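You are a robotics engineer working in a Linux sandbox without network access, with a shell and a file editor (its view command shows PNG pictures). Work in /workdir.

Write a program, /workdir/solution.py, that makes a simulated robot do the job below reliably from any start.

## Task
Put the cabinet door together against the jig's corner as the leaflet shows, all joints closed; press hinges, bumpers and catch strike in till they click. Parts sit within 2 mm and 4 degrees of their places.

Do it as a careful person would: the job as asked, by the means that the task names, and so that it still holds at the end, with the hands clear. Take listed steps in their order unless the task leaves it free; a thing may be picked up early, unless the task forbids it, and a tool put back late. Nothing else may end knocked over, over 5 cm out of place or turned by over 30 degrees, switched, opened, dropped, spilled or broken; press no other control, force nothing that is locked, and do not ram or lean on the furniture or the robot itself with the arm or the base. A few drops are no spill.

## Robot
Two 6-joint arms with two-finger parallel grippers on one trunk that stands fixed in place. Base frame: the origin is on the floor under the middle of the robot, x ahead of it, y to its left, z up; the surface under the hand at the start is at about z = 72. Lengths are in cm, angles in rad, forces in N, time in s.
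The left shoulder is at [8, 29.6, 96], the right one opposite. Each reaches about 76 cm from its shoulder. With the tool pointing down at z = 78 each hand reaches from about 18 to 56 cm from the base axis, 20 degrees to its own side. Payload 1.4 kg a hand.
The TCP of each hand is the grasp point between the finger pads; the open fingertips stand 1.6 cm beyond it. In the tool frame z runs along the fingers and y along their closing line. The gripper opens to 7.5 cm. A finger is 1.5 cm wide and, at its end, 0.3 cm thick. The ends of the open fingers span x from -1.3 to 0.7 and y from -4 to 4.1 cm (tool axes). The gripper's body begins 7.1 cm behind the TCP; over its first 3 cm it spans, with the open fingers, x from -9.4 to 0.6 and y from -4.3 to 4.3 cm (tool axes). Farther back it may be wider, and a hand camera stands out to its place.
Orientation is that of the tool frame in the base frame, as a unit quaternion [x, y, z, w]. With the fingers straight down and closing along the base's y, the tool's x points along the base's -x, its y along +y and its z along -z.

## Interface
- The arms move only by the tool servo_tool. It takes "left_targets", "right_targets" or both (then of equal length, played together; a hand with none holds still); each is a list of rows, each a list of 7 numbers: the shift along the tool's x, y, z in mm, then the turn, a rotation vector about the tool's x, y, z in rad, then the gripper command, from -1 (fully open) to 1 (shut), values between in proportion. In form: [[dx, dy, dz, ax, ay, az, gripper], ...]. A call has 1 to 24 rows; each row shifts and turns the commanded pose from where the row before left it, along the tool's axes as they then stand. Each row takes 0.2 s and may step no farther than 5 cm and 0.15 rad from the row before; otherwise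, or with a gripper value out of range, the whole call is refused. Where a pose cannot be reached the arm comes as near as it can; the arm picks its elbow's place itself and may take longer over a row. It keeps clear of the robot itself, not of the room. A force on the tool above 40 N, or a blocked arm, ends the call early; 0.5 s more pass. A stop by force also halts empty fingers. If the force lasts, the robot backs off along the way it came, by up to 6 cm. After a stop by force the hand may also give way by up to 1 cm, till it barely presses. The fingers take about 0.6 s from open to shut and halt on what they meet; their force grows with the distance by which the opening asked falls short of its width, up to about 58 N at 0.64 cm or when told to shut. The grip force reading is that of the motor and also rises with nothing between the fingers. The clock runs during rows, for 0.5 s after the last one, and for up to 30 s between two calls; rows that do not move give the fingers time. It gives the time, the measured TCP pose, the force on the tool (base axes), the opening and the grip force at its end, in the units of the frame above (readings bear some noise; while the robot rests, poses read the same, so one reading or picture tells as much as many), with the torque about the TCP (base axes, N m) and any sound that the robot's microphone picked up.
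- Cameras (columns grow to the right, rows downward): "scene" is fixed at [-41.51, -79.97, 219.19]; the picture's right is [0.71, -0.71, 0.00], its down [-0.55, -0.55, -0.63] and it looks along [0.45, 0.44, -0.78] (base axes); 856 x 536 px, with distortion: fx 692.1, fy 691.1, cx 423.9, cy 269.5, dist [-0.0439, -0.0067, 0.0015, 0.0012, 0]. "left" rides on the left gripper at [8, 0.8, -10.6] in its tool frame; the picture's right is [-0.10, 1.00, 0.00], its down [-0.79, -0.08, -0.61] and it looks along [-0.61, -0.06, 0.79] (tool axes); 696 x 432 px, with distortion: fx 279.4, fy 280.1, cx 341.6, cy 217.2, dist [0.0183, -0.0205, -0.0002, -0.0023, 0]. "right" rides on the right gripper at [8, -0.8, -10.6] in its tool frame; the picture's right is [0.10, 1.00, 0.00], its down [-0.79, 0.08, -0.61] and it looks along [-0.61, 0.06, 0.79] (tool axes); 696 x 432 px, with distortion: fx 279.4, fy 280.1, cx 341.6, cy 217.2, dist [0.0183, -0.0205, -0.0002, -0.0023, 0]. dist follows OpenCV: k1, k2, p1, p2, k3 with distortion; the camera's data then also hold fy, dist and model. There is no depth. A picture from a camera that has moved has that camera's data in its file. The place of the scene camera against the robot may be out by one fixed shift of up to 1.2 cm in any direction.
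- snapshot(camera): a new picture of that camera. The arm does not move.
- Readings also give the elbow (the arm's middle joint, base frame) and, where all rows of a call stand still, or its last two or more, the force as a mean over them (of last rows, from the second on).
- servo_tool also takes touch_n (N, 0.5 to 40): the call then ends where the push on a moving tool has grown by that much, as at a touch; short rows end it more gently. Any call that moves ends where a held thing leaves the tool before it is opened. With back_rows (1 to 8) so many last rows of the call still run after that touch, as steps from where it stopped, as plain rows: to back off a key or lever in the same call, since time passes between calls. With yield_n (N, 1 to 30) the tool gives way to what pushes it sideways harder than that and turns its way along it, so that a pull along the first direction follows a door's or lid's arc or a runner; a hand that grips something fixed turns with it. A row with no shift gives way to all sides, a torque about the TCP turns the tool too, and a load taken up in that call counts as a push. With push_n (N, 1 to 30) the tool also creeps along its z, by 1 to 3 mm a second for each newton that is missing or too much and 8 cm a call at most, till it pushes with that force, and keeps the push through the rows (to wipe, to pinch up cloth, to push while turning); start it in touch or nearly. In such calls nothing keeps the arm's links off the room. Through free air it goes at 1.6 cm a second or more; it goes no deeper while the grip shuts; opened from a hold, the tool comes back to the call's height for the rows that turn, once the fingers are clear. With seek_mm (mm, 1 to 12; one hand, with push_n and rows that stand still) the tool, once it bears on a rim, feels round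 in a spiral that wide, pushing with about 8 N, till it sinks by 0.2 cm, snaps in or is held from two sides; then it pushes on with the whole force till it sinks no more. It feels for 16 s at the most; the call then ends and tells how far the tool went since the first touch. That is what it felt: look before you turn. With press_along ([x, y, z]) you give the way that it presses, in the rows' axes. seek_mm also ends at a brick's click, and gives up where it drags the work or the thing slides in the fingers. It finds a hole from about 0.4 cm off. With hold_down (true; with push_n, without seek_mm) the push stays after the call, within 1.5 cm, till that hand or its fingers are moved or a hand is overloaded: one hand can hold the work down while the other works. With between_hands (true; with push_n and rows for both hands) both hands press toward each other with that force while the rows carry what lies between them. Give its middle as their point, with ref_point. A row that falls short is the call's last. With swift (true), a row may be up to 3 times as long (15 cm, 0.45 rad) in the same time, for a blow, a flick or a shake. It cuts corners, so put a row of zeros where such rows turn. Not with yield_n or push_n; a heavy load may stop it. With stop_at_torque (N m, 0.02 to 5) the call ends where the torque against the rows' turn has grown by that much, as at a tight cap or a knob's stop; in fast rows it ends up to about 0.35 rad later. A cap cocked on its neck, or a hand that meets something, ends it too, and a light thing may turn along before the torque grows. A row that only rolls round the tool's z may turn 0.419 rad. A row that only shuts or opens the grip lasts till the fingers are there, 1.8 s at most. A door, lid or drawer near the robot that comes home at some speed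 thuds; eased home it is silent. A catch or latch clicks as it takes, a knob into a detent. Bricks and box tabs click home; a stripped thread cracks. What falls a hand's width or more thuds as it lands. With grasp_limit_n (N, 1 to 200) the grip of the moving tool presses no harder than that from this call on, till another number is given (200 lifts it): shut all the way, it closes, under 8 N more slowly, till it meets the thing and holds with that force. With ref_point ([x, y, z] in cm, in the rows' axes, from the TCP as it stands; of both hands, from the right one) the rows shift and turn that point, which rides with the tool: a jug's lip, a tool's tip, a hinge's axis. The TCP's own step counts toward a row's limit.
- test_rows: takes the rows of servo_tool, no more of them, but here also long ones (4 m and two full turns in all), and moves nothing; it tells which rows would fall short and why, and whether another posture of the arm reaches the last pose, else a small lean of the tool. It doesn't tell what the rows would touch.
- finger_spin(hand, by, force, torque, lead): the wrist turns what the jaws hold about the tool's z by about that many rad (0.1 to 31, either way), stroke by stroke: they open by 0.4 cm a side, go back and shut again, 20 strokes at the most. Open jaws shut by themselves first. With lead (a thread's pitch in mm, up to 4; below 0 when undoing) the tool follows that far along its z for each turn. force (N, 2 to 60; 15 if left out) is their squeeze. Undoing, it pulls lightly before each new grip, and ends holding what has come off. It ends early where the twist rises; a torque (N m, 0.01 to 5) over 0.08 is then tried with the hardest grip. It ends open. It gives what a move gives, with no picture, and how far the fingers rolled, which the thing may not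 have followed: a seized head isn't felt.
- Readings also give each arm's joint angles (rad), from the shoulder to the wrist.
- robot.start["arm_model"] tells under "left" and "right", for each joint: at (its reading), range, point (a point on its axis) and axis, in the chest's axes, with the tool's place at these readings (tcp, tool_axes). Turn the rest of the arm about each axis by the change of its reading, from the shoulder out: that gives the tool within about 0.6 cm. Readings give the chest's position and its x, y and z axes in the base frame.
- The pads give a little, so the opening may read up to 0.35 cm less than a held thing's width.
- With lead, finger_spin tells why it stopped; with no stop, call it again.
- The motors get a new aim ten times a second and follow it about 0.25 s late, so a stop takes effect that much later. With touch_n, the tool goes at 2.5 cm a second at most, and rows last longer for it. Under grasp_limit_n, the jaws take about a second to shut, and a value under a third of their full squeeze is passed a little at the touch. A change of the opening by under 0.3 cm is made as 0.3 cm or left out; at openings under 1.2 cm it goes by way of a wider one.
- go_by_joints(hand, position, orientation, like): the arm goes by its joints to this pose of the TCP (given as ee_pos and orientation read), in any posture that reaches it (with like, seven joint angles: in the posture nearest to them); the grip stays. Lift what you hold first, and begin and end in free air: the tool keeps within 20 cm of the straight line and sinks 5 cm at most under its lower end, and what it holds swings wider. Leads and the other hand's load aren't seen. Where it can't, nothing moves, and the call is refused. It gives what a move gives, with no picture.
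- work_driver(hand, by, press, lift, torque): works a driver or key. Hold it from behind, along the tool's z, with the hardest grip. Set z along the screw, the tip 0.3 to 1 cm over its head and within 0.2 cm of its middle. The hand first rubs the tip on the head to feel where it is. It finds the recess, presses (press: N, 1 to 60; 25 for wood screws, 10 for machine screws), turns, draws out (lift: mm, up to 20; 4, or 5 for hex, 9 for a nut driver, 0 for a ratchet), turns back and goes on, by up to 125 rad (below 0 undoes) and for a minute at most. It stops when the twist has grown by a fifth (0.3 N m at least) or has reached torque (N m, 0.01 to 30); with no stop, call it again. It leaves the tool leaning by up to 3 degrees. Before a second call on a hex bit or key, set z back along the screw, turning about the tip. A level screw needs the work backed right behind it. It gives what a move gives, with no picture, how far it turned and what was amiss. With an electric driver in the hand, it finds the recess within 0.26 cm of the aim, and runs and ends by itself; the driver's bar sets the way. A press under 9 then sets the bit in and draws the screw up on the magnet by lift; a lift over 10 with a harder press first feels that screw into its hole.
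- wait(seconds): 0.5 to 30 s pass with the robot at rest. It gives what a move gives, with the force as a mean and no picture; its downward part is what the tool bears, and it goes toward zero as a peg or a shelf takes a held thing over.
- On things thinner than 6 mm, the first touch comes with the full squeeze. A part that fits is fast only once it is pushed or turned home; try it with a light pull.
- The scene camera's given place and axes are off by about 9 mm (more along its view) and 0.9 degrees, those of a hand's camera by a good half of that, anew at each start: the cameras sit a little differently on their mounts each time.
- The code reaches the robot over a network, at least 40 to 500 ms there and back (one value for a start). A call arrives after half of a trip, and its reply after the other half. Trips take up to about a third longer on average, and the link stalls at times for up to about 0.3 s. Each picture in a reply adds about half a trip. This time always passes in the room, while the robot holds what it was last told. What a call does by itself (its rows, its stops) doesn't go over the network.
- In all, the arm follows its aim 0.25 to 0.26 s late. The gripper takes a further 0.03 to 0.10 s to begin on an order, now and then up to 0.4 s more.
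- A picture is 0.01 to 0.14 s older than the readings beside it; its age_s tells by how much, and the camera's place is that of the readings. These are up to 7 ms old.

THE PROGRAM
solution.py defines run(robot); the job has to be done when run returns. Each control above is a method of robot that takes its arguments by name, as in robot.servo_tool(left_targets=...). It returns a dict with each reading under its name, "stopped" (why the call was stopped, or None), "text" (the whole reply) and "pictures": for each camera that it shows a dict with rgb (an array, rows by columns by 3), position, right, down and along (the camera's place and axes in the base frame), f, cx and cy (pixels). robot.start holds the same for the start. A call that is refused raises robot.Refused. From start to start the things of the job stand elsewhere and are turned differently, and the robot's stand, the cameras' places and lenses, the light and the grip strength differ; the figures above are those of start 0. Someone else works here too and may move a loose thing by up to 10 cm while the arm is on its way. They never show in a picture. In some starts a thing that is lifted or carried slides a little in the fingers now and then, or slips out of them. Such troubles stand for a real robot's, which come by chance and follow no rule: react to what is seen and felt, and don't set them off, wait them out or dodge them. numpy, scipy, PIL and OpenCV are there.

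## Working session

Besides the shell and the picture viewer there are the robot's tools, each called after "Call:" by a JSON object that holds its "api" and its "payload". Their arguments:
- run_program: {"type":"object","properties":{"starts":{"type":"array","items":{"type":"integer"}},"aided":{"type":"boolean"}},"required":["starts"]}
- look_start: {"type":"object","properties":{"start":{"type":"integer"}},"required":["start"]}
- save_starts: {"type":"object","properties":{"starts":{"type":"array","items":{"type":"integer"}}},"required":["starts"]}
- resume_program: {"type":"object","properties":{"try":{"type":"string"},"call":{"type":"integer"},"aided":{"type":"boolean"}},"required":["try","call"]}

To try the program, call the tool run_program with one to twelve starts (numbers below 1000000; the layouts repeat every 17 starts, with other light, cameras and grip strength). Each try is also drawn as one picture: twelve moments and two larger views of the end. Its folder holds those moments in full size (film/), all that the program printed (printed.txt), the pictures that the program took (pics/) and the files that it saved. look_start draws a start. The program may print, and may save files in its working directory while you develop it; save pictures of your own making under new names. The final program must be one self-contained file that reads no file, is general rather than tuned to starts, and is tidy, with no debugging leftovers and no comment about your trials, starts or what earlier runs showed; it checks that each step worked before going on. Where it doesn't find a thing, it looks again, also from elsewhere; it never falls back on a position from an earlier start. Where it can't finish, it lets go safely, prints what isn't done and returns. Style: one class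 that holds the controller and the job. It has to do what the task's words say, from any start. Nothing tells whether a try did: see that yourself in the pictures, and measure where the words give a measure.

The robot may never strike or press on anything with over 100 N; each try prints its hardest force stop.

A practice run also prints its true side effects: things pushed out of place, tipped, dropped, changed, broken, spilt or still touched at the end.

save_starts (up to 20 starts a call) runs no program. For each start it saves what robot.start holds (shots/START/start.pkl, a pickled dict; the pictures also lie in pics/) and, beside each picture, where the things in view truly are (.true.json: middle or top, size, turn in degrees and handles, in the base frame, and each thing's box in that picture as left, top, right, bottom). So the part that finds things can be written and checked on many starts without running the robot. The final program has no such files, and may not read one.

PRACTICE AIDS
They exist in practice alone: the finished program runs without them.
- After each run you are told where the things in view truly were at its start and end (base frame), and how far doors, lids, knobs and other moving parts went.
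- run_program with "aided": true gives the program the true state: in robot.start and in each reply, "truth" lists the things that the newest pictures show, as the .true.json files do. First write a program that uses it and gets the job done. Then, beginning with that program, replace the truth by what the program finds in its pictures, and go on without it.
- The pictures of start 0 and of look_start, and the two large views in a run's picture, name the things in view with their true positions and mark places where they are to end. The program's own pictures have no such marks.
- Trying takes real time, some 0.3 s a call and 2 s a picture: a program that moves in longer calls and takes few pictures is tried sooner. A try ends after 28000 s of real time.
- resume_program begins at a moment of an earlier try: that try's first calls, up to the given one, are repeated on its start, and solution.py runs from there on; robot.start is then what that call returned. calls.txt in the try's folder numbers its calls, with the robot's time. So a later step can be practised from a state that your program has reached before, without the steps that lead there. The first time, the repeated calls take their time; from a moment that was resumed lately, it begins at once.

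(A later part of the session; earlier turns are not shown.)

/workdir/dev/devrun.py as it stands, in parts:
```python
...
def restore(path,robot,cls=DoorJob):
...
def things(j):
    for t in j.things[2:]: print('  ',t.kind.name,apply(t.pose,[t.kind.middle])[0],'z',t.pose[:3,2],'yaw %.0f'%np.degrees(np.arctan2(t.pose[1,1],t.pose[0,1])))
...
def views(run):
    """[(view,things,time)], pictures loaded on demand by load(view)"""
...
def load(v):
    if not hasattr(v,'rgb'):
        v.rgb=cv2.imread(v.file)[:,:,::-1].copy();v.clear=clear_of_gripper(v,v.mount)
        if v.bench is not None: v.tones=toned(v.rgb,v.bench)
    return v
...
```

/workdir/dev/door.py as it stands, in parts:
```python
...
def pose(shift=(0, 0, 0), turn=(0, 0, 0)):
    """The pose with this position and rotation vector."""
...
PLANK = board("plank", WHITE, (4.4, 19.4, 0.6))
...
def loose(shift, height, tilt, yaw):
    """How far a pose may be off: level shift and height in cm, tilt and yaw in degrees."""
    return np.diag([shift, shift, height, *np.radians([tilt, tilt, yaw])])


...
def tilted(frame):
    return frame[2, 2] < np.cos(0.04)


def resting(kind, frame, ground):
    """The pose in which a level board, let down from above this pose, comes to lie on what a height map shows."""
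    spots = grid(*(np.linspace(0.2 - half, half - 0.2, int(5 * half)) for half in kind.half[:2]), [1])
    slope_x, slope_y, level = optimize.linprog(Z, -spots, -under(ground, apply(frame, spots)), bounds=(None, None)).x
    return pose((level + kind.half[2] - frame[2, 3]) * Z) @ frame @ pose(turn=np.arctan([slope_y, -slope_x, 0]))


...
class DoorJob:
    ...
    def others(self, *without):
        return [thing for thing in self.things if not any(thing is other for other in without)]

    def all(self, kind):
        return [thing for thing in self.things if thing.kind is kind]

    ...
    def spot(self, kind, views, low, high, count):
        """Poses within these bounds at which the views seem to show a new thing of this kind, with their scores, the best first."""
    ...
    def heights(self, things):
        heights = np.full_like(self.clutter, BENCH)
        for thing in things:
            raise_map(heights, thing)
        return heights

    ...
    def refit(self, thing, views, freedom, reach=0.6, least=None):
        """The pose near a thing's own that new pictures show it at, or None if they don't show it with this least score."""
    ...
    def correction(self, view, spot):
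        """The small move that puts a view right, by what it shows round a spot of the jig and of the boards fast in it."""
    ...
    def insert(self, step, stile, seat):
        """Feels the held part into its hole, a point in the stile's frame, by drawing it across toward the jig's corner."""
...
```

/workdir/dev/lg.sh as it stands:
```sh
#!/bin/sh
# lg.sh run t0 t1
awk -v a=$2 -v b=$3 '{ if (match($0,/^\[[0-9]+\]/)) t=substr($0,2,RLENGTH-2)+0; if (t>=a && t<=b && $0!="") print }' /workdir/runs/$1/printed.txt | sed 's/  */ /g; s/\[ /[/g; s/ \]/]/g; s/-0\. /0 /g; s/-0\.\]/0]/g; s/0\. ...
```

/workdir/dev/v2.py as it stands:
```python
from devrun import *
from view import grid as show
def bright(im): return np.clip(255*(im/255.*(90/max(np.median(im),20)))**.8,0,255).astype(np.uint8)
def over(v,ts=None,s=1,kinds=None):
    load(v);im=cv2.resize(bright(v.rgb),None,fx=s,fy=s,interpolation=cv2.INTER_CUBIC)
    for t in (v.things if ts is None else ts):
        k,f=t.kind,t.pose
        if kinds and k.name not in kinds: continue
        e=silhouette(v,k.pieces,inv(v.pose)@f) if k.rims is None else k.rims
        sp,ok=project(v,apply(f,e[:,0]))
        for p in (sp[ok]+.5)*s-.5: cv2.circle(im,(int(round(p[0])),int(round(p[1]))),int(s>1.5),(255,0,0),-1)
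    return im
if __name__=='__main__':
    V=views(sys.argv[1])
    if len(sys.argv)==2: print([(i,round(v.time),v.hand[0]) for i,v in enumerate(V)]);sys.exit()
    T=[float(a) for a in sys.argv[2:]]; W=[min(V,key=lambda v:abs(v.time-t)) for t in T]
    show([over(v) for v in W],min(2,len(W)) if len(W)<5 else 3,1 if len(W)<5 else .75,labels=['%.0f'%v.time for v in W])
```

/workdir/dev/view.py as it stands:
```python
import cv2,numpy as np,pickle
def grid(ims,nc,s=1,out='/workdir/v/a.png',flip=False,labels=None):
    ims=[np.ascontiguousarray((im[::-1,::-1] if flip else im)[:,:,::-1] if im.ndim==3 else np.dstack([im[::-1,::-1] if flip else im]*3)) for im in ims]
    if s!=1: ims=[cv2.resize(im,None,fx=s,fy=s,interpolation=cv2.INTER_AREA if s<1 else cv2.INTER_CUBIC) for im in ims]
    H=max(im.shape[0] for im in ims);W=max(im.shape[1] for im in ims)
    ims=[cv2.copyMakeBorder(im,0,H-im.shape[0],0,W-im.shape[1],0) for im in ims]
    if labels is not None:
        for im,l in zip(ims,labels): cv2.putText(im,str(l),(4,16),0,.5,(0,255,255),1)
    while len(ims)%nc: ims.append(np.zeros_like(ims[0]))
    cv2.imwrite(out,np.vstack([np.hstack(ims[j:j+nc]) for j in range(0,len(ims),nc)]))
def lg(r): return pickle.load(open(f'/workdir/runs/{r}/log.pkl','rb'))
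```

```bash
cd /workdir/dev; sh lg.sh 040_start54 667 860 150 | grep -v -e short -e anchor | head -60; python3 - <<'EOF'
import sys; sys.path.insert(0,'/workdir/dev')
from devrun import *
print([int(v.time) for v in views('040_start54') if 660<v.time<1000])
EOF
```

```text
[667] plan plank r 4.1 = 1.1+1.8+1.2+0.0 GOAL [-13. -15.3 0.9] 1.0 z [0.25 0 -0.97] [0 0.26 -0.97] cam -0.2 -0.3 w 4.4 1.9 
[667] plan plank r 4.0 = 1.1+1.8+1.2+0.0 GOAL [-13. -15.3 0.9] 1.0 z [0.24 0.01 -0.97] [0 0.26 -0.97] cam -0.2 -0.3 w 4.4 1.9 
[667] plan plank r 4.1 = 1.1+1.8+1.2+0.0 GOAL [-13. -15.3 0.9] 1.0 z [0.25 0 -0.97] [0 0.26 -0.97] cam -0.2 -0.3 w 4.4 1.9 
[676] fit plank 0.95 0.95 [0.28 0.09 0 0 0 0.] [-17.46 -50.68 0.89]
[690] closed 4.32 [0.11 0.01 0 0 0 0]
[694] fit plank 0.93 0.93 [-0.08 -0.02 0.1 0 0 0.] [-17.52 -50.66 4.87]
[694] in hand True 4.32 [-0.02 -0.29 1.24]
[701] fit plank 0.9 0.9 [-0.02 0.36 0.05 0.02 0 0] [-12.94 -14.88 3.87]
[701] in hand True 4.32 [0 -0.62 1.2]
[715] put 0.25 [0.24 0.21 0.25 0.01 -0.01 0]
[722] fit plank 0.94 0.94 [-0.34 0 0 0 0 0.01] [-13.07 -14.98 0.92]
[722] push plank [0 1. 0.] right cost 3.1 tool [-0.07 0.25 -0.97] [-0.97 -0.26 0] aside 0 travel 0.98
[740] pushed [0.23 0.36 0.32 0.01 -0.01 0.]
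[746] fit plank 0.93 0.93 [0.07 0.22 0 0 0 -0.01] [-13. -13.78 0.92]
[746] push plank [1. 0 0.] right cost 2.9 tool [0.26 0.25 -0.93] [0 -0.97 -0.26] aside 0 travel 1.42
[792] fit plank 0.71 0.71 [-0.29 0.01 0 0 0 -0.03] [-12.15 -13.77 0.92]
[792] SEATED plank [-0.57 0.23 0 0 0 -1.95]
[816] fit plank 0.88 0.88 [0.03 -0.12 0 0 0 0.] [-12.12 -13.9 0.92]
[816] SEATED plank [-0.54 0.1 0 0 0 -1.91]
[816] push plank [0 1. 0.] left cost 3.7 tool [0.5 0 -0.87] [0 1. 0] aside 0 travel -0.10
[836] pushed [-0.04 -0.04 -0.03 0 0 0]
[842] fit plank 0.89 0.89 [-0.14 -0.05 0 0 0 0.01] [-12.26 -13.94 0.92]
[842] push plank [1. 0 0.] left cost 2.7 tool [0.25 0.07 -0.97] [-0.26 0.97 0] aside 0 travel 0.68
[664, 676, 693, 701, 721, 746, 769, 792, 797, 816, 841, 861, 880, 886, 891, 898, 903, 931, 945, 964, 969, 974, 997]
```

```bash
cd /workdir/dev; cat > t7.py <<'EOF'
from devrun import *
DoorJob.note=lambda s,*w:print('   ',*w)
j=restore('/workdir/runs/040_start54/ck_b3.pkl',None)
V={int(v.time):v for v in views('040_start54')}
for ts in ([721],[746],[792],[797,816],[886,891]):
    vs=[load(V[t]) for t in ts]; j.things=vs[0].things; j.anchors=[t for t in j.things if t.home][:2]+j.things[:1]
    t=min((t for t in j.all(PLANK) if not t.home),key=lambda t:abs(t.pose[1,3]+14))
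    print(ts,t.pose[:3,3]); t0=time.time()
    for v in vs: v.pose=j.correction(v,t.pose[:3,3])@v.pose
    f=j.refit(t,vs,loose(.6,0,0,4),0.6 if len(vs)==1 else 1.2)
    print('  ->',None if f is None else (f[:3,3],f[:3,2],tilted(f)),'%.1fs'%(time.time()-t0))
j.step=1; others=j.things=j.others(t); t0=time.time()
for f,s in j.spot(PLANK,vs,np.array([-25,-27]),np.array([0,0]),3): print(f[:3,3],f[:3,2],s)
print(time.time()-t0)
g=j.heights(j.things)
for p in ([-12,-13,0],[-12,-14.5,0],[-12,-20,0]): f=resting(PLANK,pose(p),g); print(f[:3,3],f[:3,2])
EOF
python3 t7.py
```

```text
[721] [-12.72 -14.97   0.92]
      anchor 0.78 [ 0.34  0.24  0.23 -0.35  0.74 -0.14]
      fit plank 0.94 0.94 [-0.34 -0.    0.    0.    0.    0.01] [-13.07 -14.98   0.92]
  -> (array([-13.07, -14.98,   0.92]), array([0., 0., 1.]), np.False_) 0.9s
[746] [-13.07 -14.     0.92]
      anchor 0.63 [ 0.26 -0.05  0.19 -0.26  0.03 -0.01]
      fit plank 0.93 0.93 [ 0.07  0.22  0.    0.    0.   -0.01] [-13.   -13.78   0.92]
  -> (array([-13.  , -13.78,   0.92]), array([0., 0., 1.]), np.False_) 1.1s
[792] [-11.85 -13.78   0.92]
      anchor 0.78 [ 0.2   0.13  0.17 -0.48  0.51 -0.15]
      fit plank 0.71 0.71 [-0.29  0.01  0.    0.    0.   -0.03] [-12.15 -13.77   0.92]
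  -> (array([-12.15, -13.77,   0.92]), array([0., 0., 1.]), np.False_) 0.7s
[797, 816] [-12.15 -13.77   0.92]
      anchor 0.92 [ 0.02  0.07  0.14 -0.24  0.51 -0.1 ]
      anchor 0.93 [ 0.    0.03 -0.04  0.09  0.3  -0.35]
      fit plank 0.88 0.88 [ 0.03 -0.12  0.    0.    0.    0.  ] [-12.12 -13.9    0.92]
  -> (array([-12.12, -13.9 ,   0.92]), array([0., 0., 1.]), np.False_) 2.0s
[886, 891] [-12.23 -13.93   0.92]
      anchor 0.92 [ 0.03 -0.07 -0.06 -0.19  0.35 -0.13]
      anchor 0.89 [-0.02 -0.04  0.03 -0.11  0.28 -0.32]
      fit plank 0.81 0.81 [ 0.09  0.02  0.    0.    0.   -0.  ] [-12.14 -13.91   0.92]
  -> (array([-12.14, -13.91,   0.92]), array([0., 0., 1.]), np.False_) 2.4s
[-12.14 -13.99   0.86] [-0.02 -0.    1.  ] 0.7624285410544518
[-11.95  -9.8    1.07] [-0.12 -0.01  0.99] 0.25598188165334806
[-15.04 -21.83   0.39] [ 0.08 -0.09  0.99] 0.09368460962986688
0.8948230743408203
[-12.   -13.     1.47] [ 0.   -0.09  1.  ]
[-12.   -14.5    1.36] [ 0.   -0.09  1.  ]
[-12.   -20.     0.88] [ 0.   -0.06  1.  ]
```

```bash
cd /workdir/dev; sh lg.sh 040_start54 521 668 150 | grep -v -e anchor | head -60;  sh lg.sh 040_start54 746 1000 150 | grep -v -e anchor | head -70; python3 v2.py 040_start54 640 664 797 816
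```

```text
[522] plan plank r 5.2 = 1.1+2.9+1.2+0.0 GOAL [-9. -15.3 0.9] 1.0 z [0.49 -0.01 -0.87] [0 0.5 -0.87] cam -0.5 -0.5 w 4.4 1.9 
[522] plan plank r 5.1 = 1.1+2.9+1.2+0.0 GOAL [-9. -15.3 0.9] 1.0 z [0.49 0.02 -0.87] [0 0.5 -0.87] cam -0.5 -0.5 w 4.4 1.1 
[522] plan plank r 5.9 = 1.1+3.4+1.4+0.0 GOAL [-9. -15.3 0.9] 1.0 z [0.41 -0.01 -0.91] [0 0.5 -0.87] cam -0.4 -0.5 w 4.4 1.9 
[522] plan plank r 5.9 = 1.1+3.4+1.4+0.0 GOAL [-9. -15.3 0.9] 1.0 z [0.41 -0.01 -0.91] [0 0.5 -0.87] cam -0.4 -0.5 w 4.4 1.9 
[538] fit plank 0.94 0.94 [0.17 0.11 0 0 0 0] [-9.28 -36.16 0.64]
[549] closed 4.32 [-0.11 -0.07 -0.15 0 0 0.]
[553] fit plank 0.93 0.93 [0.12 -0.04 0.26 0 0.01 0] [-9.41 -36.31 4.45]
[553] in hand True 4.32 [0.03 -0.66 1.01]
[560] fit plank 0.9 0.9 [-0.02 0.01 -0.01 0 0 0.] [-9.04 -15.49 3.72]
[560] in hand True 4.32 [0.01 -0.65 1.02]
[573] put 0.13 [0.07 0.1 0.13 0 0 0]
[580] fit plank 0.81 0.81 [-0.3 1.03 0 0 0 -0.03] [-9.14 -14.06 0.92]
[580] push plank [0 1. 0.] right cost 3.2 tool [0.25 0.26 -0.93] [-0.97 0 -0.26] aside 0 travel 0.06
[599] pushed [0.34 1.34 0.45 0.04 -0.02 0.01]
[605] fit plank 0.41 0.41 [-0.17 0.04 0 0 0 0.02] [-9.31 -13.96 0.92]
[616] fit plank 0.61 0.61 [-0.09 -0.04 0 0 0 0.07] [-9.23 -14.04 0.92]
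[616] push plank [1. 0 0.] right cost 3.4 tool [0.35 0.35 -0.87] [-0.71 0.71 0] aside 0 travel 1.98
[636] short 0.52 [-0.22 0.35 0.34]
[637] short 0.50 [-0.54 0.31 0.3]
[639] short 0.42 [-0.8 0.27 0.37]
[641] short 0.41 [-1.06 0.28 0.42]
[644] short 0.39 [-1.31 0.31 0.43]
[646] short 0.41 [-1.59 0.27 0.41]
[649] short 0.35 [-1.8 0.29 0.48]
[654] fit plank 0.48 0.48 [0.04 -0.01 0 0 0 -0.08] [-7.55 -14.05 0.92]
[654] SEATED plank [-0.3 -0.05 0 0 0 -2.44]
[664] fit plank 0.71 0.71 [-0.14 -0.04 0 0 0 0.03] [-7.7 -14.09 0.92]
[664] SEATED plank [-0.45 -0.09 0 0 0 -0.63]
CHECKPOINT b3 call 320 t 667.0
 cpu 118 rss 238
[667] plan plank r 4.1 = 1.1+1.8+1.2+0.0 GOAL [-13. -15.3 0.9] 1.0 z [0.25 0 -0.97] [0 0.26 -0.97] cam -0.2 -0.3 w 4.4 1.9 
[667] plan plank r 4.0 = 1.1+1.8+1.2+0.0 GOAL [-13. -15.3 0.9] 1.0 z [0.24 0.01 -0.97] [0 0.26 -0.97] cam -0.2 -0.3 w 4.4 1.9 
[667] plan plank r 4.1 = 1.1+1.8+1.2+0.0 GOAL [-13. -15.3 0.9] 1.0 z [0.25 0 -0.97] [0 0.26 -0.97] cam -0.2 -0.3 w 4.4 1.9 
[746] fit plank 0.93 0.93 [0.07 0.22 0 0 0 -0.01] [-13. -13.78 0.92]
[746] push plank [1. 0 0.] right cost 2.9 tool [0.26 0.25 -0.93] [0 -0.97 -0.26] aside 0 travel 1.42
[773] short 0.48 [-0.23 0.03 0.2]
[774] short 0.39 [-0.46 0.02 0.11]
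[776] short 0.35 [-0.68 0.01 0.1]
[778] short 0.36 [-0.93 0.02 0.07]
[780] short 0.35 [-1.16 0 0.03]
[782] short 0.30 [-1.35 0 -0.02]
[784] short 0.29 [-1.54 0 -0.05]
[787] short 0.27 [-1.71 0 -0.13]
[792] fit plank 0.71 0.71 [-0.29 0.01 0 0 0 -0.03] [-12.15 -13.77 0.92]
[792] SEATED plank [-0.57 0.23 0 0 0 -1.95]
[816] fit plank 0.88 0.88 [0.03 -0.12 0 0 0 0.] [-12.12 -13.9 0.92]
[816] SEATED plank [-0.54 0.1 0 0 0 -1.91]
[816] push plank [0 1. 0.] left cost 3.7 tool [0.5 0 -0.87] [0 1. 0] aside 0 travel -0.10
[836] pushed [-0.04 -0.04 -0.03 0 0 0]
[842] fit plank 0.89 0.89 [-0.14 -0.05 0 0 0 0.01] [-12.26 -13.94 0.92]
[842] push plank [1. 0 0.] left cost 2.7 tool [0.25 0.07 -0.97] [-0.26 0.97 0] aside 0 travel 0.68
[864] short 0.59 [-0.38 -0.01 0.19]
[866] short 0.57 [-0.74 -0.01 0.22]
[868] short 0.53 [-1.09 -0.01 0.24]
[870] short 0.51 [-1.43 -0.01 0.27]
[873] short 0.48 [-1.73 0.03 0.27]
[875] short 0.47 [-2.04 0.03 0.28]
[881] fit plank 0.65 0.65 [-0.18 0.02 0 0 0 -0.01] [-12.23 -13.93 0.92]
[881] SEATED plank [-0.65 0.07 0 0 0 -2.23]
[892] fit plank 0.81 0.81 [0.09 0.02 0 0 0 0] [-12.14 -13.91 0.92]
[892] SEATED plank [-0.56 0.09 0 0 0 -2.49]
[892] FAILED RuntimeError("the plank doesn't go home")
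[903] again plank 0.84 [-12.1 -14.16 0.55]
[903] find plank 0.84 [-12.1 -14.16 0.55] [-0.06 0 1.]
[903] find plank 0.68 [-11.92 -9.66 0.56] [-0.06 0 1.]
[903] find plank 0.65 [-12.3 -18.9 0.57] [-0.06 0 1.]
[903] find plank 0.54 [-12.47 -23.04 0.55] [-0.07 0 1.]
[903] push plank [0 1. 0.] left cost 3.8 tool [0.5 0 -0.87] [0 1. 0] aside 0 travel 0.16
[926] pushed [-0.01 -0.07 0.15 0 0.01 0.]
[931] fit plank 0.88 0.88 [-0.04 -0.06 0 0 0 0.01] [-12.14 -14.12 0.55]
[931] push plank [1. 0 0.] left cost 2.7 tool [0.26 0 -0.97] [0 1. 0] aside 0 travel 0.56
[948] short 0.56 [-0.37 -0.05 0.07]
[950] short 0.52 [-0.7 -0.03 0.09]
[952] short 0.49 [-1.02 -0.05 -0.06]
[954] short 0.46 [-1.32 -0.02 -0.15]
[956] short 0.45 [-1.62 -0.01 -0.18]
[959] short 0.44 [-1.91 0 -0.19]
[964] fit plank 0.71 0.71 [-0.21 0.38 0 0 0 0.] [-12.23 -13.74 0.92]
[964] SEATED plank [-0.65 0.26 0 -0.05 -3.53 -1.72]
[974] fit plank 0.79 0.79 [0.07 -0.14 0 0 0 0.] [-12.16 -13.88 0.92]
[974] SEATED plank [-0.58 0.12 0 -0.04 -3.53 -1.69]
[974] push plank [0 1. 0.] left cost 3.6 tool [0.5 0 -0.87] [0 1. 0] aside 0 travel -0.12
[992] pushed [0.04 0.04 -0.11 -0.01 0 0.]
[998] fit plank 0.89 0.89 [-0.09 -0.06 0 0 0 0.01] [-12.25 -13.94 0.92]
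[998] push plank [1. 0 0.] left cost 2.7 tool [0.25 0.07 -0.97] [-0.26 0.97 0] aside 0 travel 0.67
```

View /workdir/v/a.png

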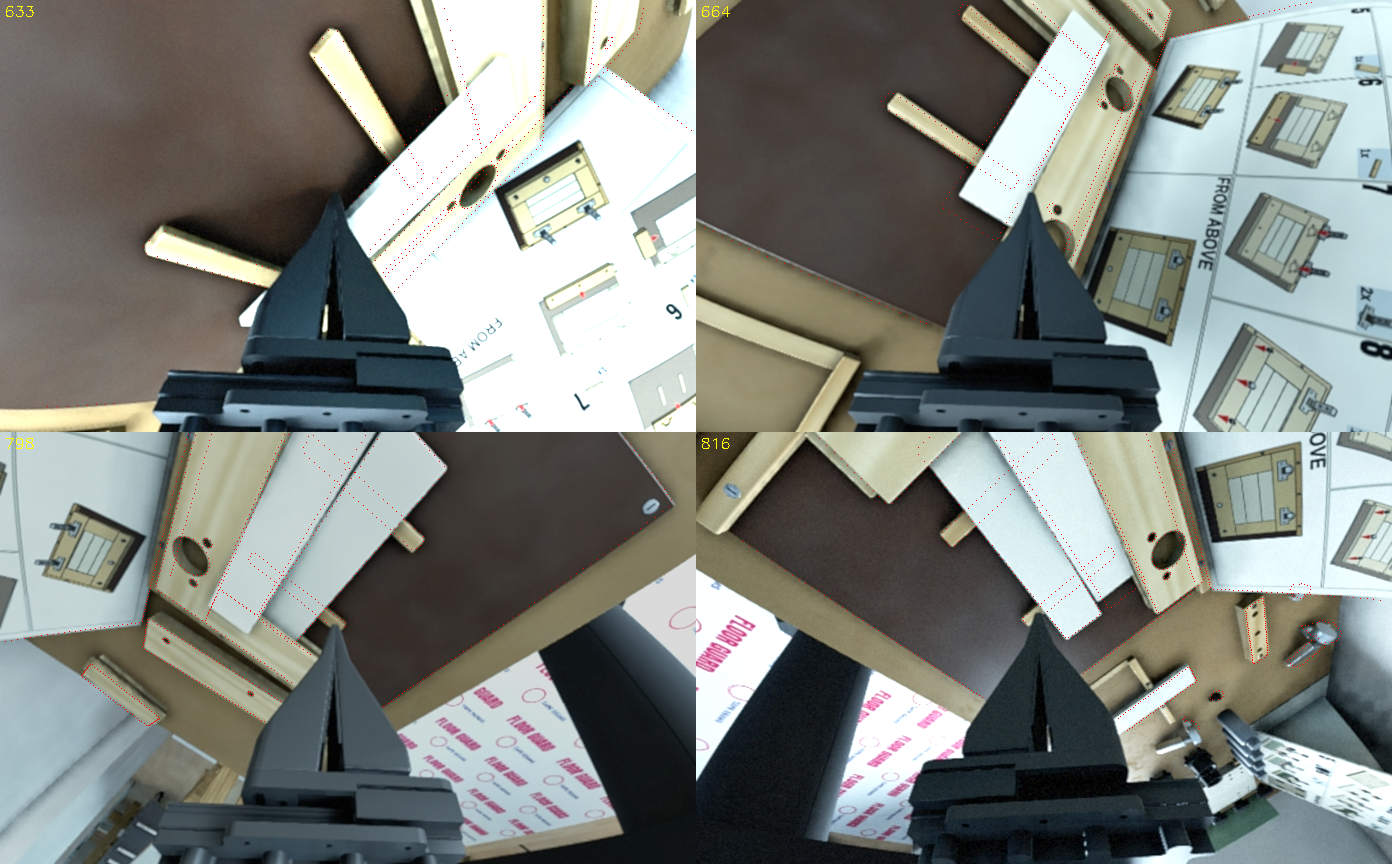

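```bash
cd /workdir/dev; python3 - <<'EOF'
import sys; sys.path.insert(0,'/workdir/dev')
from devrun import *
DoorJob.note=lambda s,*w:print('   ',*w) if 'anchor' not in w[0] else 0
j=restore('/workdir/runs/040_start54/ck_b2.pkl',None)
A=[v for v in views('040_start54') if 530<v.time<670]; print([int(v.time) for v in A])
for ts in ([3],[4],[5,6],[8],[9,10]):
    vs=[load(A[t]) for t in ts]; j.things=vs[0].things; j.anchors=[t for t in j.things if t.home][:2]+j.things[:1]
    t=min((t for t in j.all(PLANK) if not t.home),key=lambda t:abs(t.pose[1,3]+14))
    print([int(v.time) for v in vs],t.pose[:3,3]); t0=time.time()
    for v in vs: v.pose=j.correction(v,t.pose[:3,3])@v.pose
    f=j.refit(t,vs,loose(.6,0,0,4),0.6 if len(vs)==1 else 1.2)
    print('  ->',None if f is None else (f[:3,3],f[:3,2],tilted(f)),'%.1fs'%(time.time()-t0))
    if len(vs)==2:
        j.step=1; keep_=j.things; j.things=j.others(t); t0=time.time()
        for f,s in j.spot(PLANK,vs,np.array([-25,-27]),np.array([0,0]),4): print('    spot',f[:3,3],f[:3,2],s)
        j.things=keep_
EOF
```

```text
[537, 552, 560, 580, 604, 611, 616, 632, 653, 659, 664]
[580] [ -8.84 -15.09   0.92]
      fit plank 0.81 0.81 [-0.3   1.03  0.    0.    0.   -0.03] [ -9.14 -14.06   0.92]
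  -> (array([ -9.14, -14.06,   0.92]), array([0., 0., 1.]), np.False_) 0.8s
[604] [ -9.14 -14.     0.92]
      slid 0.29>0.48 [0.01 1.04 0.   0.   0.   0.  ]
      fit plank 0.48 0.29 [-0.16  1.08  0.    0.    0.    0.02] [ -9.3  -12.92   0.92]
  -> (array([ -9.3 , -12.92,   0.92]), array([0., 0., 1.]), np.False_) 0.9s
[611, 616] [ -9.14 -14.     0.92]
      slid 0.26>0.97 [-0.14  1.29  0.48  0.1  -0.06  0.02]
      fit plank 0.97 0.26 [-0.23  1.25  0.48  0.09 -0.06  0.08] [ -9.37 -12.75   1.4 ]
  -> (array([ -9.37, -12.75,   1.4 ]), array([-0.06, -0.1 ,  0.99]), np.True_) 2.6s
    spot [ -9.38 -12.75   1.41] [-0.04 -0.1   0.99] 0.9728260869565217
    spot [ -9.48 -10.36   1.49] [-0.08 -0.07  0.99] 0.4817523303702089
    spot [-9.82 -3.78  1.91] [-0.11 -0.06  0.99] 0.24800253565847244
    spot [ -9.11 -17.25   0.98] [-0.07 -0.09  0.99] 0.2286399083641479
[653] [ -7.6  -14.04   0.92]
      slid 0.34>0.88 [-0.05  1.53  0.    0.    0.   -0.03]
      fit plank 0.88 0.34 [-0.    1.52  0.    0.    0.   -0.11] [ -7.6  -12.52   0.92]
  -> (array([ -7.6 , -12.52,   0.92]), array([0., 0., 1.]), np.False_) 0.9s
[659, 664] [ -7.55 -14.05   0.92]
      slid 0.27>0.95 [-0.06  1.42  0.37  0.08  0.04  0.01]
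      fit plank 0.95 0.27 [-0.21  1.37  0.37  0.08  0.04  0.04] [ -7.76 -12.67   1.29]
  -> (array([ -7.76, -12.67,   1.29]), array([ 0.04, -0.08,  1.  ]), np.True_) 1.7s
    spot [ -7.74 -12.68   1.43] [-0.02 -0.09  1.  ] 0.9740932642487047
    spot [ -7.72 -10.51   1.58] [-0.04 -0.07  1.  ] 0.5224070600760065
    spot [-7.69 -3.68  2.01] [-0.06 -0.06  1.  ] 0.2500742141800174
    spot [ -7.76 -17.09   1.15] [-0.01 -0.09  1.  ] 0.226393718260122
```

```bash
cd /workdir/dev; cp -r src src_bak10; cat /workdir/solution.py; free -m | head -2
```

```text
import sys; sys.path.insert(0,'/workdir/dev')
from devrun import *
def run(robot): whole(robot)
               total        used        free      shared  buff/cache   available
Mem:            3984         350        3420          13         444        3634
```

Call:
{"api": "run_program", "payload": {"starts": [70,75,76,77,78,79,80,81,83]}}

```text
start 70: the program ran to its end; ended at 467 s after 220 calls; force stops 0; side effects: none; picture: runs/041_start70/film.png
truly, at the start (base frame, cm): hinge stile middle [42.9, 35.7, 72.9], turned 2.0 degrees; catch stile middle [43.4, 27.8, 72.9], turned -1.0 degrees; door rail middle [35.1, 45.3, 72.9], turned -87.0 degrees; door rail middle [65.5, 42.3, 72.9], turned -124.0 degrees; door plank middle [38.8, -16.7, 73.2], turned 6.0 degrees; door plank middle [38.3, -24.7, 73.2], turned -2.0 degrees; door plank middle [41.3, -31.6, 73.2], turned 0.0 degrees; cup hinge middle [56.0, -22.8, 73.1], turned -28.0 degrees; cup hinge middle [46.8, -39.9, 73.1], turned -79.0 degrees; press-in bumper middle [73.9, -20.6, 72.7], turned 70.0 degrees; catch strike middle [54.2, 2.8, 73.5], turned -102.0 degrees; press-in bumper middle [49.9, -8.3, 73.3], turned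 -131.0 degrees; leg socket middle [37.5, -53.5, 74.0], turned -97.0 degrees; leg socket middle [46.5, -53.5, 74.0], turned -82.0 degrees; leg socket middle [37.5, -62.5, 74.0], turned -85.0 degrees; cabinet leg middle [55.2, -44.8, 75.7], turned -90.0 degrees
truly, at the end (base frame, cm): hinge stile middle [42.9, 35.7, 72.9], turned 2.0 degrees; catch stile middle [43.4, 27.8, 72.9], turned -1.0 degrees; door rail middle [35.1, 45.3, 72.9], turned -87.0 degrees; door rail middle [65.5, 42.3, 72.9], turned -124.0 degrees; door plank middle [38.8, -16.7, 73.2], turned 6.0 degrees; door plank middle [38.3, -24.7, 73.2], turned -2.0 degrees; door plank middle [41.3, -31.6, 73.2], turned 0.0 degrees; cup hinge middle [56.0, -22.8, 73.1], turned -28.0 degrees; cup hinge middle [46.8, -39.9, 73.1], turned -79.0 degrees; press-in bumper middle [73.9, -20.6, 72.7], turned 70.0 degrees; catch strike middle [54.2, 2.8, 73.5], turned -102.0 degrees; press-in bumper middle [49.9, -8.3, 73.3], turned -131.0 degrees; leg socket middle [37.5, -53.5, 74.0], turned -97.0 degrees; leg socket middle [37.5, -62.5, 74.0], turned -85.0 degrees; leg socket middle [46.5, -53.5, 74.0], turned -82.0 degrees; leg socket middle [46.5, -62.5, 74.0], turned -93.0 degrees
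0.  ]
[160] find bumper 0.52 [ 21.17 -65.98   0.11] [ 0.35 -0.94  0.  ]
[160] find bumper 0.45 [ -0.87 -62.71   0.12] [-0.99  0.1   0.  ]
[160] find bumper 0.41 [ 17.27 -39.71   0.53] [ 0. -0. -1.]
[160] find bumper 0.52 [ 21.17 -65.98   0.11] [ 0.35 -0.94  0.  ]
[198]  close 0.01 [ 19.52 -69.71   0.3 ] [0. 0. 1.]
[198] find bumper 0.45 [ -0.87 -62.71   0.12] [-0.99  0.1   0.  ]
[210]  close 0.3 [ -1.25 -62.45   0.48] [0. 0. 1.]
[210] find bumper 0.41 [ 17.27 -39.71   0.53] [ 0. -0. -1.]
[226]  close 0.53 [ 17.55 -39.4   -0.02] [-0.63 -0.78  0.  ]
[226] find bumper 0.08 [2.01 2.83 0.05] [ 0.24 -0.97  0.  ]
[278] find bumper 0.44 [ 17.24 -39.67   0.51] [ 0. -0. -1.]
[296]  close 0.41 [ 16.9  -39.3    0.06] [ 0.17 -0.99  0.  ]
[296] find bumper 0.41 [  2.42 -22.2    0.1 ] [0.24 0.97 0.  ]
[315]  close 0.19 [  2.4  -18.53   0.75] [ 0.29 -0.96  0.  ]
[315] find bumper 0.38 [  2.43 -22.88   0.1 ] [0.24 0.97 0.  ]
[336]  close 0.25 [  2.24 -24.54   0.38] [ 0.28 -0.96  0.  ]
[336] find bumper 0.32 [  2.5  -25.95   0.11] [0.41 0.91 0.  ]
[356]  close 0.22 [  2.14 -21.99   0.74] [ 0.32 -0.95  0.  ]
[410] find bumper 0.6 [  2.44 -64.99   0.11] [0.99 0.16 0.  ]
[424]  close 0.29 [  0.38 -64.37   0.13] [0.26 0.96 0.  ]
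[424] find bumper 0.47 [ 17.17 -39.21   0.08] [-0.25 -0.97  0.  ]
[436]  close 0.34 [ 16.76 -39.64  -0.15] [ 0.94 -0.34  0.  ]
[436] find bumper 0.37 [  1.65 -20.05   1.9 ] [0.25 0.97 0.  ]
[455]  close 0.2 [  2.28 -20.91   0.7 ] [ 0.05 -1.    0.  ]
[455] find bumper 0.27 [  2.74 -26.02   0.12] [0.31 0.95 0.  ]
Not done: no bumper is seen. Still to be fitted: hinge stile, catch stile, rail, rail, plank, plank, plank, hinge, hinge, bumper, bumper, catch strike.
CHECKPOINT x call 216 t 456.8
  cpu 122 rss 251
   hinge stile [-13.67  16.75   0.35] z [0. 0. 1.] yaw -178
   catch stile [-13.2    8.76   0.35] z [0. 0. 1.] yaw 179
   rail [-21.38  26.39   0.35] z [0. 0. 1.] yaw 93
   rail [ 8.53 23.09  0.35] z [0. 0. 1.] yaw 55
   plank [-15.46 -50.55   0.9 ] z [ 0.02 -0.    1.  ] yaw -180
   plank [-18.44 -43.62   0.89] z [ 0.02 -0.01  1.  ] yaw 178
   plank [-17.88 -35.73   0.81] z [ 0.02 -0.01  1.  ] yaw -174
   block [  5.78 -44.48   0.15] z [0. 0. 1.] yaw 89
   hinge [ -9.79 -58.69   1.02] z [-0.95 -0.18 -0.24] yaw 101
   hinge [ -0.68 -41.64   0.74] z [-0.45 -0.85 -0.27] yaw 152
   bumper [ -6.81 -27.37   0.72] z [0.62 0.79 0.  ] yaw -38
CHECKPOINT end call 217 t 457.9
  cpu 122 rss 251








































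END cpu 123 wall 1422 home

start 75: the program ran to its end; ended at 1824 s after 960 calls; force stops 0; side effects: none; picture: runs/041_start75/film.png
truly, at the start (base frame, cm): hinge stile middle [40.6, 30.8, 72.9], turned -1.0 degrees; catch stile middle [37.5, 21.2, 72.9], turned -179.0 degrees; door rail middle [30.2, 39.6, 72.9], turned -101.0 degrees; door rail middle [54.0, 41.6, 72.9], turned -90.0 degrees; door plank middle [34.0, -21.6, 73.2], turned 4.0 degrees; door plank middle [35.8, -28.9, 73.2], turned 4.0 degrees; door plank middle [33.3, -36.6, 73.2], turned -4.0 degrees; cup hinge middle [52.1, -35.3, 73.1], turned 18.0 degrees; cup hinge middle [59.2, -45.1, 73.1], turned 178.0 degrees; press-in bumper middle [38.7, -44.2, 72.7], turned -24.0 degrees; catch strike middle [51.4, -28.1, 72.9], turned -115.0 degrees; press-in bumper middle [65.3, -31.5, 72.7], turned -179.0 degrees; leg socket middle [32.5, -58.5, 74.0], turned -97.0 degrees; leg socket middle [41.5, -58.5, 74.0], turned -82.0 degrees; leg socket middle [32.5, -67.5, 74.0], turned -85.0 degrees; cabinet leg middle [50.2, -49.8, 75.7], turned -90.0 degrees
truly, at the end (base frame, cm): hinge stile middle [44.4, -1.8, 74.9], turned -113.0 degrees; catch stile middle [37.5, 21.2, 72.9], turned -179.0 degrees; door rail middle [37.6, 11.0, 74.2], turned -84.0 degrees; door rail middle [30.3, -10.0, 75.4], turned 2.0 degrees; door plank middle [33.4, -1.0, 73.5], turned 91.0 degrees; door plank middle [38.2, -0.5, 73.8], turned 93.0 degrees; door plank middle [38.8, -0.2, 75.3], turned 59.0 degrees; cup hinge middle [52.1, -35.3, 73.1], turned 18.0 degrees; cup hinge middle [59.2, -45.1, 73.1], turned 178.0 degrees; press-in bumper middle [38.7, -44.2, 72.7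], turned -24.0 degrees; catch strike middle [51.4, -28.1, 72.9], turned -115.0 degrees; press-in bumper middle [65.3, -31.5, 72.7], turned -179.0 degrees; leg socket middle [32.5, -58.5, 74.0], turned -97.0 degrees; leg socket middle [41.5, -58.5, 74.0], turned -82.0 degrees; leg socket middle [32.5, -67.5, 74.0], turned -85.0 degrees; leg socket middle [41.5, -67.5, 74.0], turned -93.0 degrees
il 0.32 [-22.33 -24.01   0.95] [0. 0. 1.]
[1633]  close 0.26 [-21.14 -23.45   0.95] [0. 0. 1.]
[1633] find rail 0.28 [-10.6  -23.3    2.17] [0. 0. 1.]
[1633] find rail 0.26 [ -8.2  -17.39   2.67] [-0.14 -0.01  0.99]
[1633] find rail 0.17 [ -6.7  -12.51   2.79] [-0.13  0.05  0.99]
[1681] find rail 0.23 [ -8.51 -18.15   2.7 ] [-0.14 -0.08  0.99]
[1681] find rail 0.16 [ -9.65 -22.97   0.95] [0. 0. 1.]
[1681] find rail 0.13 [-28.08 -65.58   0.35] [0. 0. 1.]
[1681] find rail 0.12 [ -8.89 -12.54   2.17] [0. 0. 1.]
[1681] FAILED RuntimeError('no rail is seen')
[1693] again rail 0.25 [-21.52 -24.12   0.95]
[1693] find rail 0.28 [-10.58 -24.54   2.14] [-0.02 -0.08  1.  ]
[1693] find rail 0.17 [-21.31 -19.63   0.95] [0. 0. 1.]
[1693] find rail 0.17 [-21.15 -24.9    0.95] [0. 0. 1.]
[1693] find rail 0.1 [ -9.47 -29.33   1.56] [-0.04 -0.11  0.99]
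[1746] find rail 0.35 [-10.38 -23.27   0.95] [0. 0. 1.]
[1758]  close 0.16 [-10.25 -23.21   2.17] [0. 0. 1.]
[1758] find rail 0.35 [-22.34 -23.95   0.95] [0. 0. 1.]
[1767]  close 0.26 [-21.13 -23.45   0.95] [0. 0. 1.]
[1767] find rail 0.27 [ -8.14 -17.2    2.73] [-0.18 -0.04  0.98]
[1767] find rail 0.15 [ -6.72 -12.42   2.95] [-0.17  0.05  0.98]
[1815] find rail 0.22 [ -8.65 -18.41   2.75] [-0.11 -0.1   0.99]
[1815] find rail 0.17 [ -6.9  -13.21   2.98] [-0.17  0.02  0.99]
[1815] find rail 0.16 [-10.13 -23.18   2.17] [0. 0. 1.]
[1815] find rail 0.14 [-27.5  -65.51   0.35] [0. 0. 1.]
[1815] FAILED RuntimeError('no rail is seen')
Not done: no rail is seen. Still to be fitted: catch stile, rail, hinge, hinge, bumper, bumper, catch strike.
CHECKPOINT x call 957 t 1817.9
  cpu 324 rss 235
   hinge stile [ -2.75 -14.     0.95] z [0. 0. 1.] yaw 90
   catch stile [-14.28   7.2    0.35] z [0. 0. 1.] yaw 0
   rail [-11.5   -2.5    0.95] z [0. 0. 1.] yaw 90
   plank [ -7.25 -14.     0.92] z [0. 0. 1.] yaw 90
   plank [-11.58 -14.     0.92] z [0. 0. 1.] yaw 90
   plank [-15.9  -14.     0.92] z [0. 0. 1.] yaw 90
   block [  5.87 -44.43   0.15] z [0. 0. 1.] yaw 90
   hinge [  0.34 -49.14   0.7 ] z [ 0.3  -0.91 -0.28] yaw -162
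   hinge [  7.59 -59.01   0.6 ] z [ 0.03  0.96 -0.29] yaw -2
   bumper [-12.99 -58.14   0.15] z [-0.94  0.35  0.  ] yaw 70
   bumper [ 13.66 -45.52   0.  ] z [ 1.   -0.02  0.  ] yaw -91
   catch strike [ -0.29 -42.02   0.46] z [0. 0. 1.] yaw 86
   rail [-21.96 -23.58   0.95] z [0. 0. 1.] yaw 180
CHECKPOINT end call 958 t 1819.0
  cpu 324 rss 235








































END cpu 325 wall 5041 home hrppp

start 76: the program ran to its end; ended at 2322 s after 1090 calls; force stops 0; side effects: none; picture: runs/041_start76/film.png
truly, at the start (base frame, cm): hinge stile middle [42.2, 44.6, 72.9], turned 0.0 degrees; catch stile middle [36.5, 36.5, 72.9], turned -176.0 degrees; door rail middle [34.2, 54.7, 72.9], turned -93.0 degrees; door rail middle [50.2, 53.4, 72.9], turned -99.0 degrees; door plank middle [35.4, -7.4, 73.2], turned 7.0 degrees; door plank middle [36.2, -15.8, 73.2], turned 2.0 degrees; door plank middle [33.9, -24.5, 73.2], turned 1.0 degrees; cup hinge middle [28.9, -33.0, 73.1], turned 158.0 degrees; cup hinge middle [62.9, -22.5, 73.7], turned -109.0 degrees; press-in bumper middle [50.3, -17.3, 72.7], turned -133.0 degrees; catch strike middle [43.3, 12.2, 73.5], turned 123.0 degrees; press-in bumper middle [64.2, -12.2, 72.7], turned 43.0 degrees; leg socket middle [41.5, -43.5, 74.0], turned -82.0 degrees; leg socket middle [32.5, -43.5, 74.0], turned -97.0 degrees; cabinet leg middle [50.2, -41.2, 75.7], turned -90.0 degrees; cabinet leg middle [50.2, -47.6, 75.7], turned -90.0 degrees
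truly, at the end (base frame, cm): hinge stile middle [49.0, 15.0, 73.5], turned -90.0 degrees; catch stile middle [31.5, 15.0, 73.5], turned -90.0 degrees; door rail middle [40.2, 26.5, 73.5], turned -90.0 degrees; door rail middle [40.2, 3.5, 73.5], turned 90.0 degrees; door plank middle [35.8, 15.1, 73.5], turned -90.0 degrees; door plank middle [40.3, 15.1, 73.5], turned 90.0 degrees; door plank middle [44.7, 15.1, 73.5], turned 90.0 degrees; cup hinge middle [49.5, 23.0, 77.3], turned -90.0 degrees; cup hinge middle [49.5, 7.0, 77.3], turned -90.0 degrees; press-in bumper middle [30.5, 26.5, 74.6], turned 47.0 degrees; catch strike middle [30.5, 15.0, 74.5], turned 118.0 degrees; press-in bumper middle [30.5, 3.5, 74.6], turned -37.0 degrees; leg socket middle [32.5, -52.5, 74.0], turned -85.0 degrees; leg socket middle [32.5, -43.5, 74.0], turned -97.0 degrees; leg socket middle [41.5, -52.5, 74.0], turned -93.0 degrees; leg socket middle [41.5, -43.5, 74.0], turned -82.0 degrees
d [ 0.11 -0.08 -0.25 -0.    0.   -0.  ]
[2243]   anchor 0.90 [-0.01  0.04 -0.01 -0.13 -0.07 -0.03]
[2243]   fit hinge stile 0.83 0.83 [ 0.01  0.01  0.    0.    0.   -0.  ] [ -2.74 -14.04   0.95]
[2243]  push catch stile [0. 1. 0.] left cost 3.3 tool [-0.26 -0.   -0.97] [-0.  1. -0.] aside 0 travel 0.04
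[2258]  pushed [ 0.13 -0.13 -0.21 -0.   -0.   -0.  ]
[2264]   anchor 0.93 [-0.04  0.01  0.05 -0.03 -0.01 -0.07]
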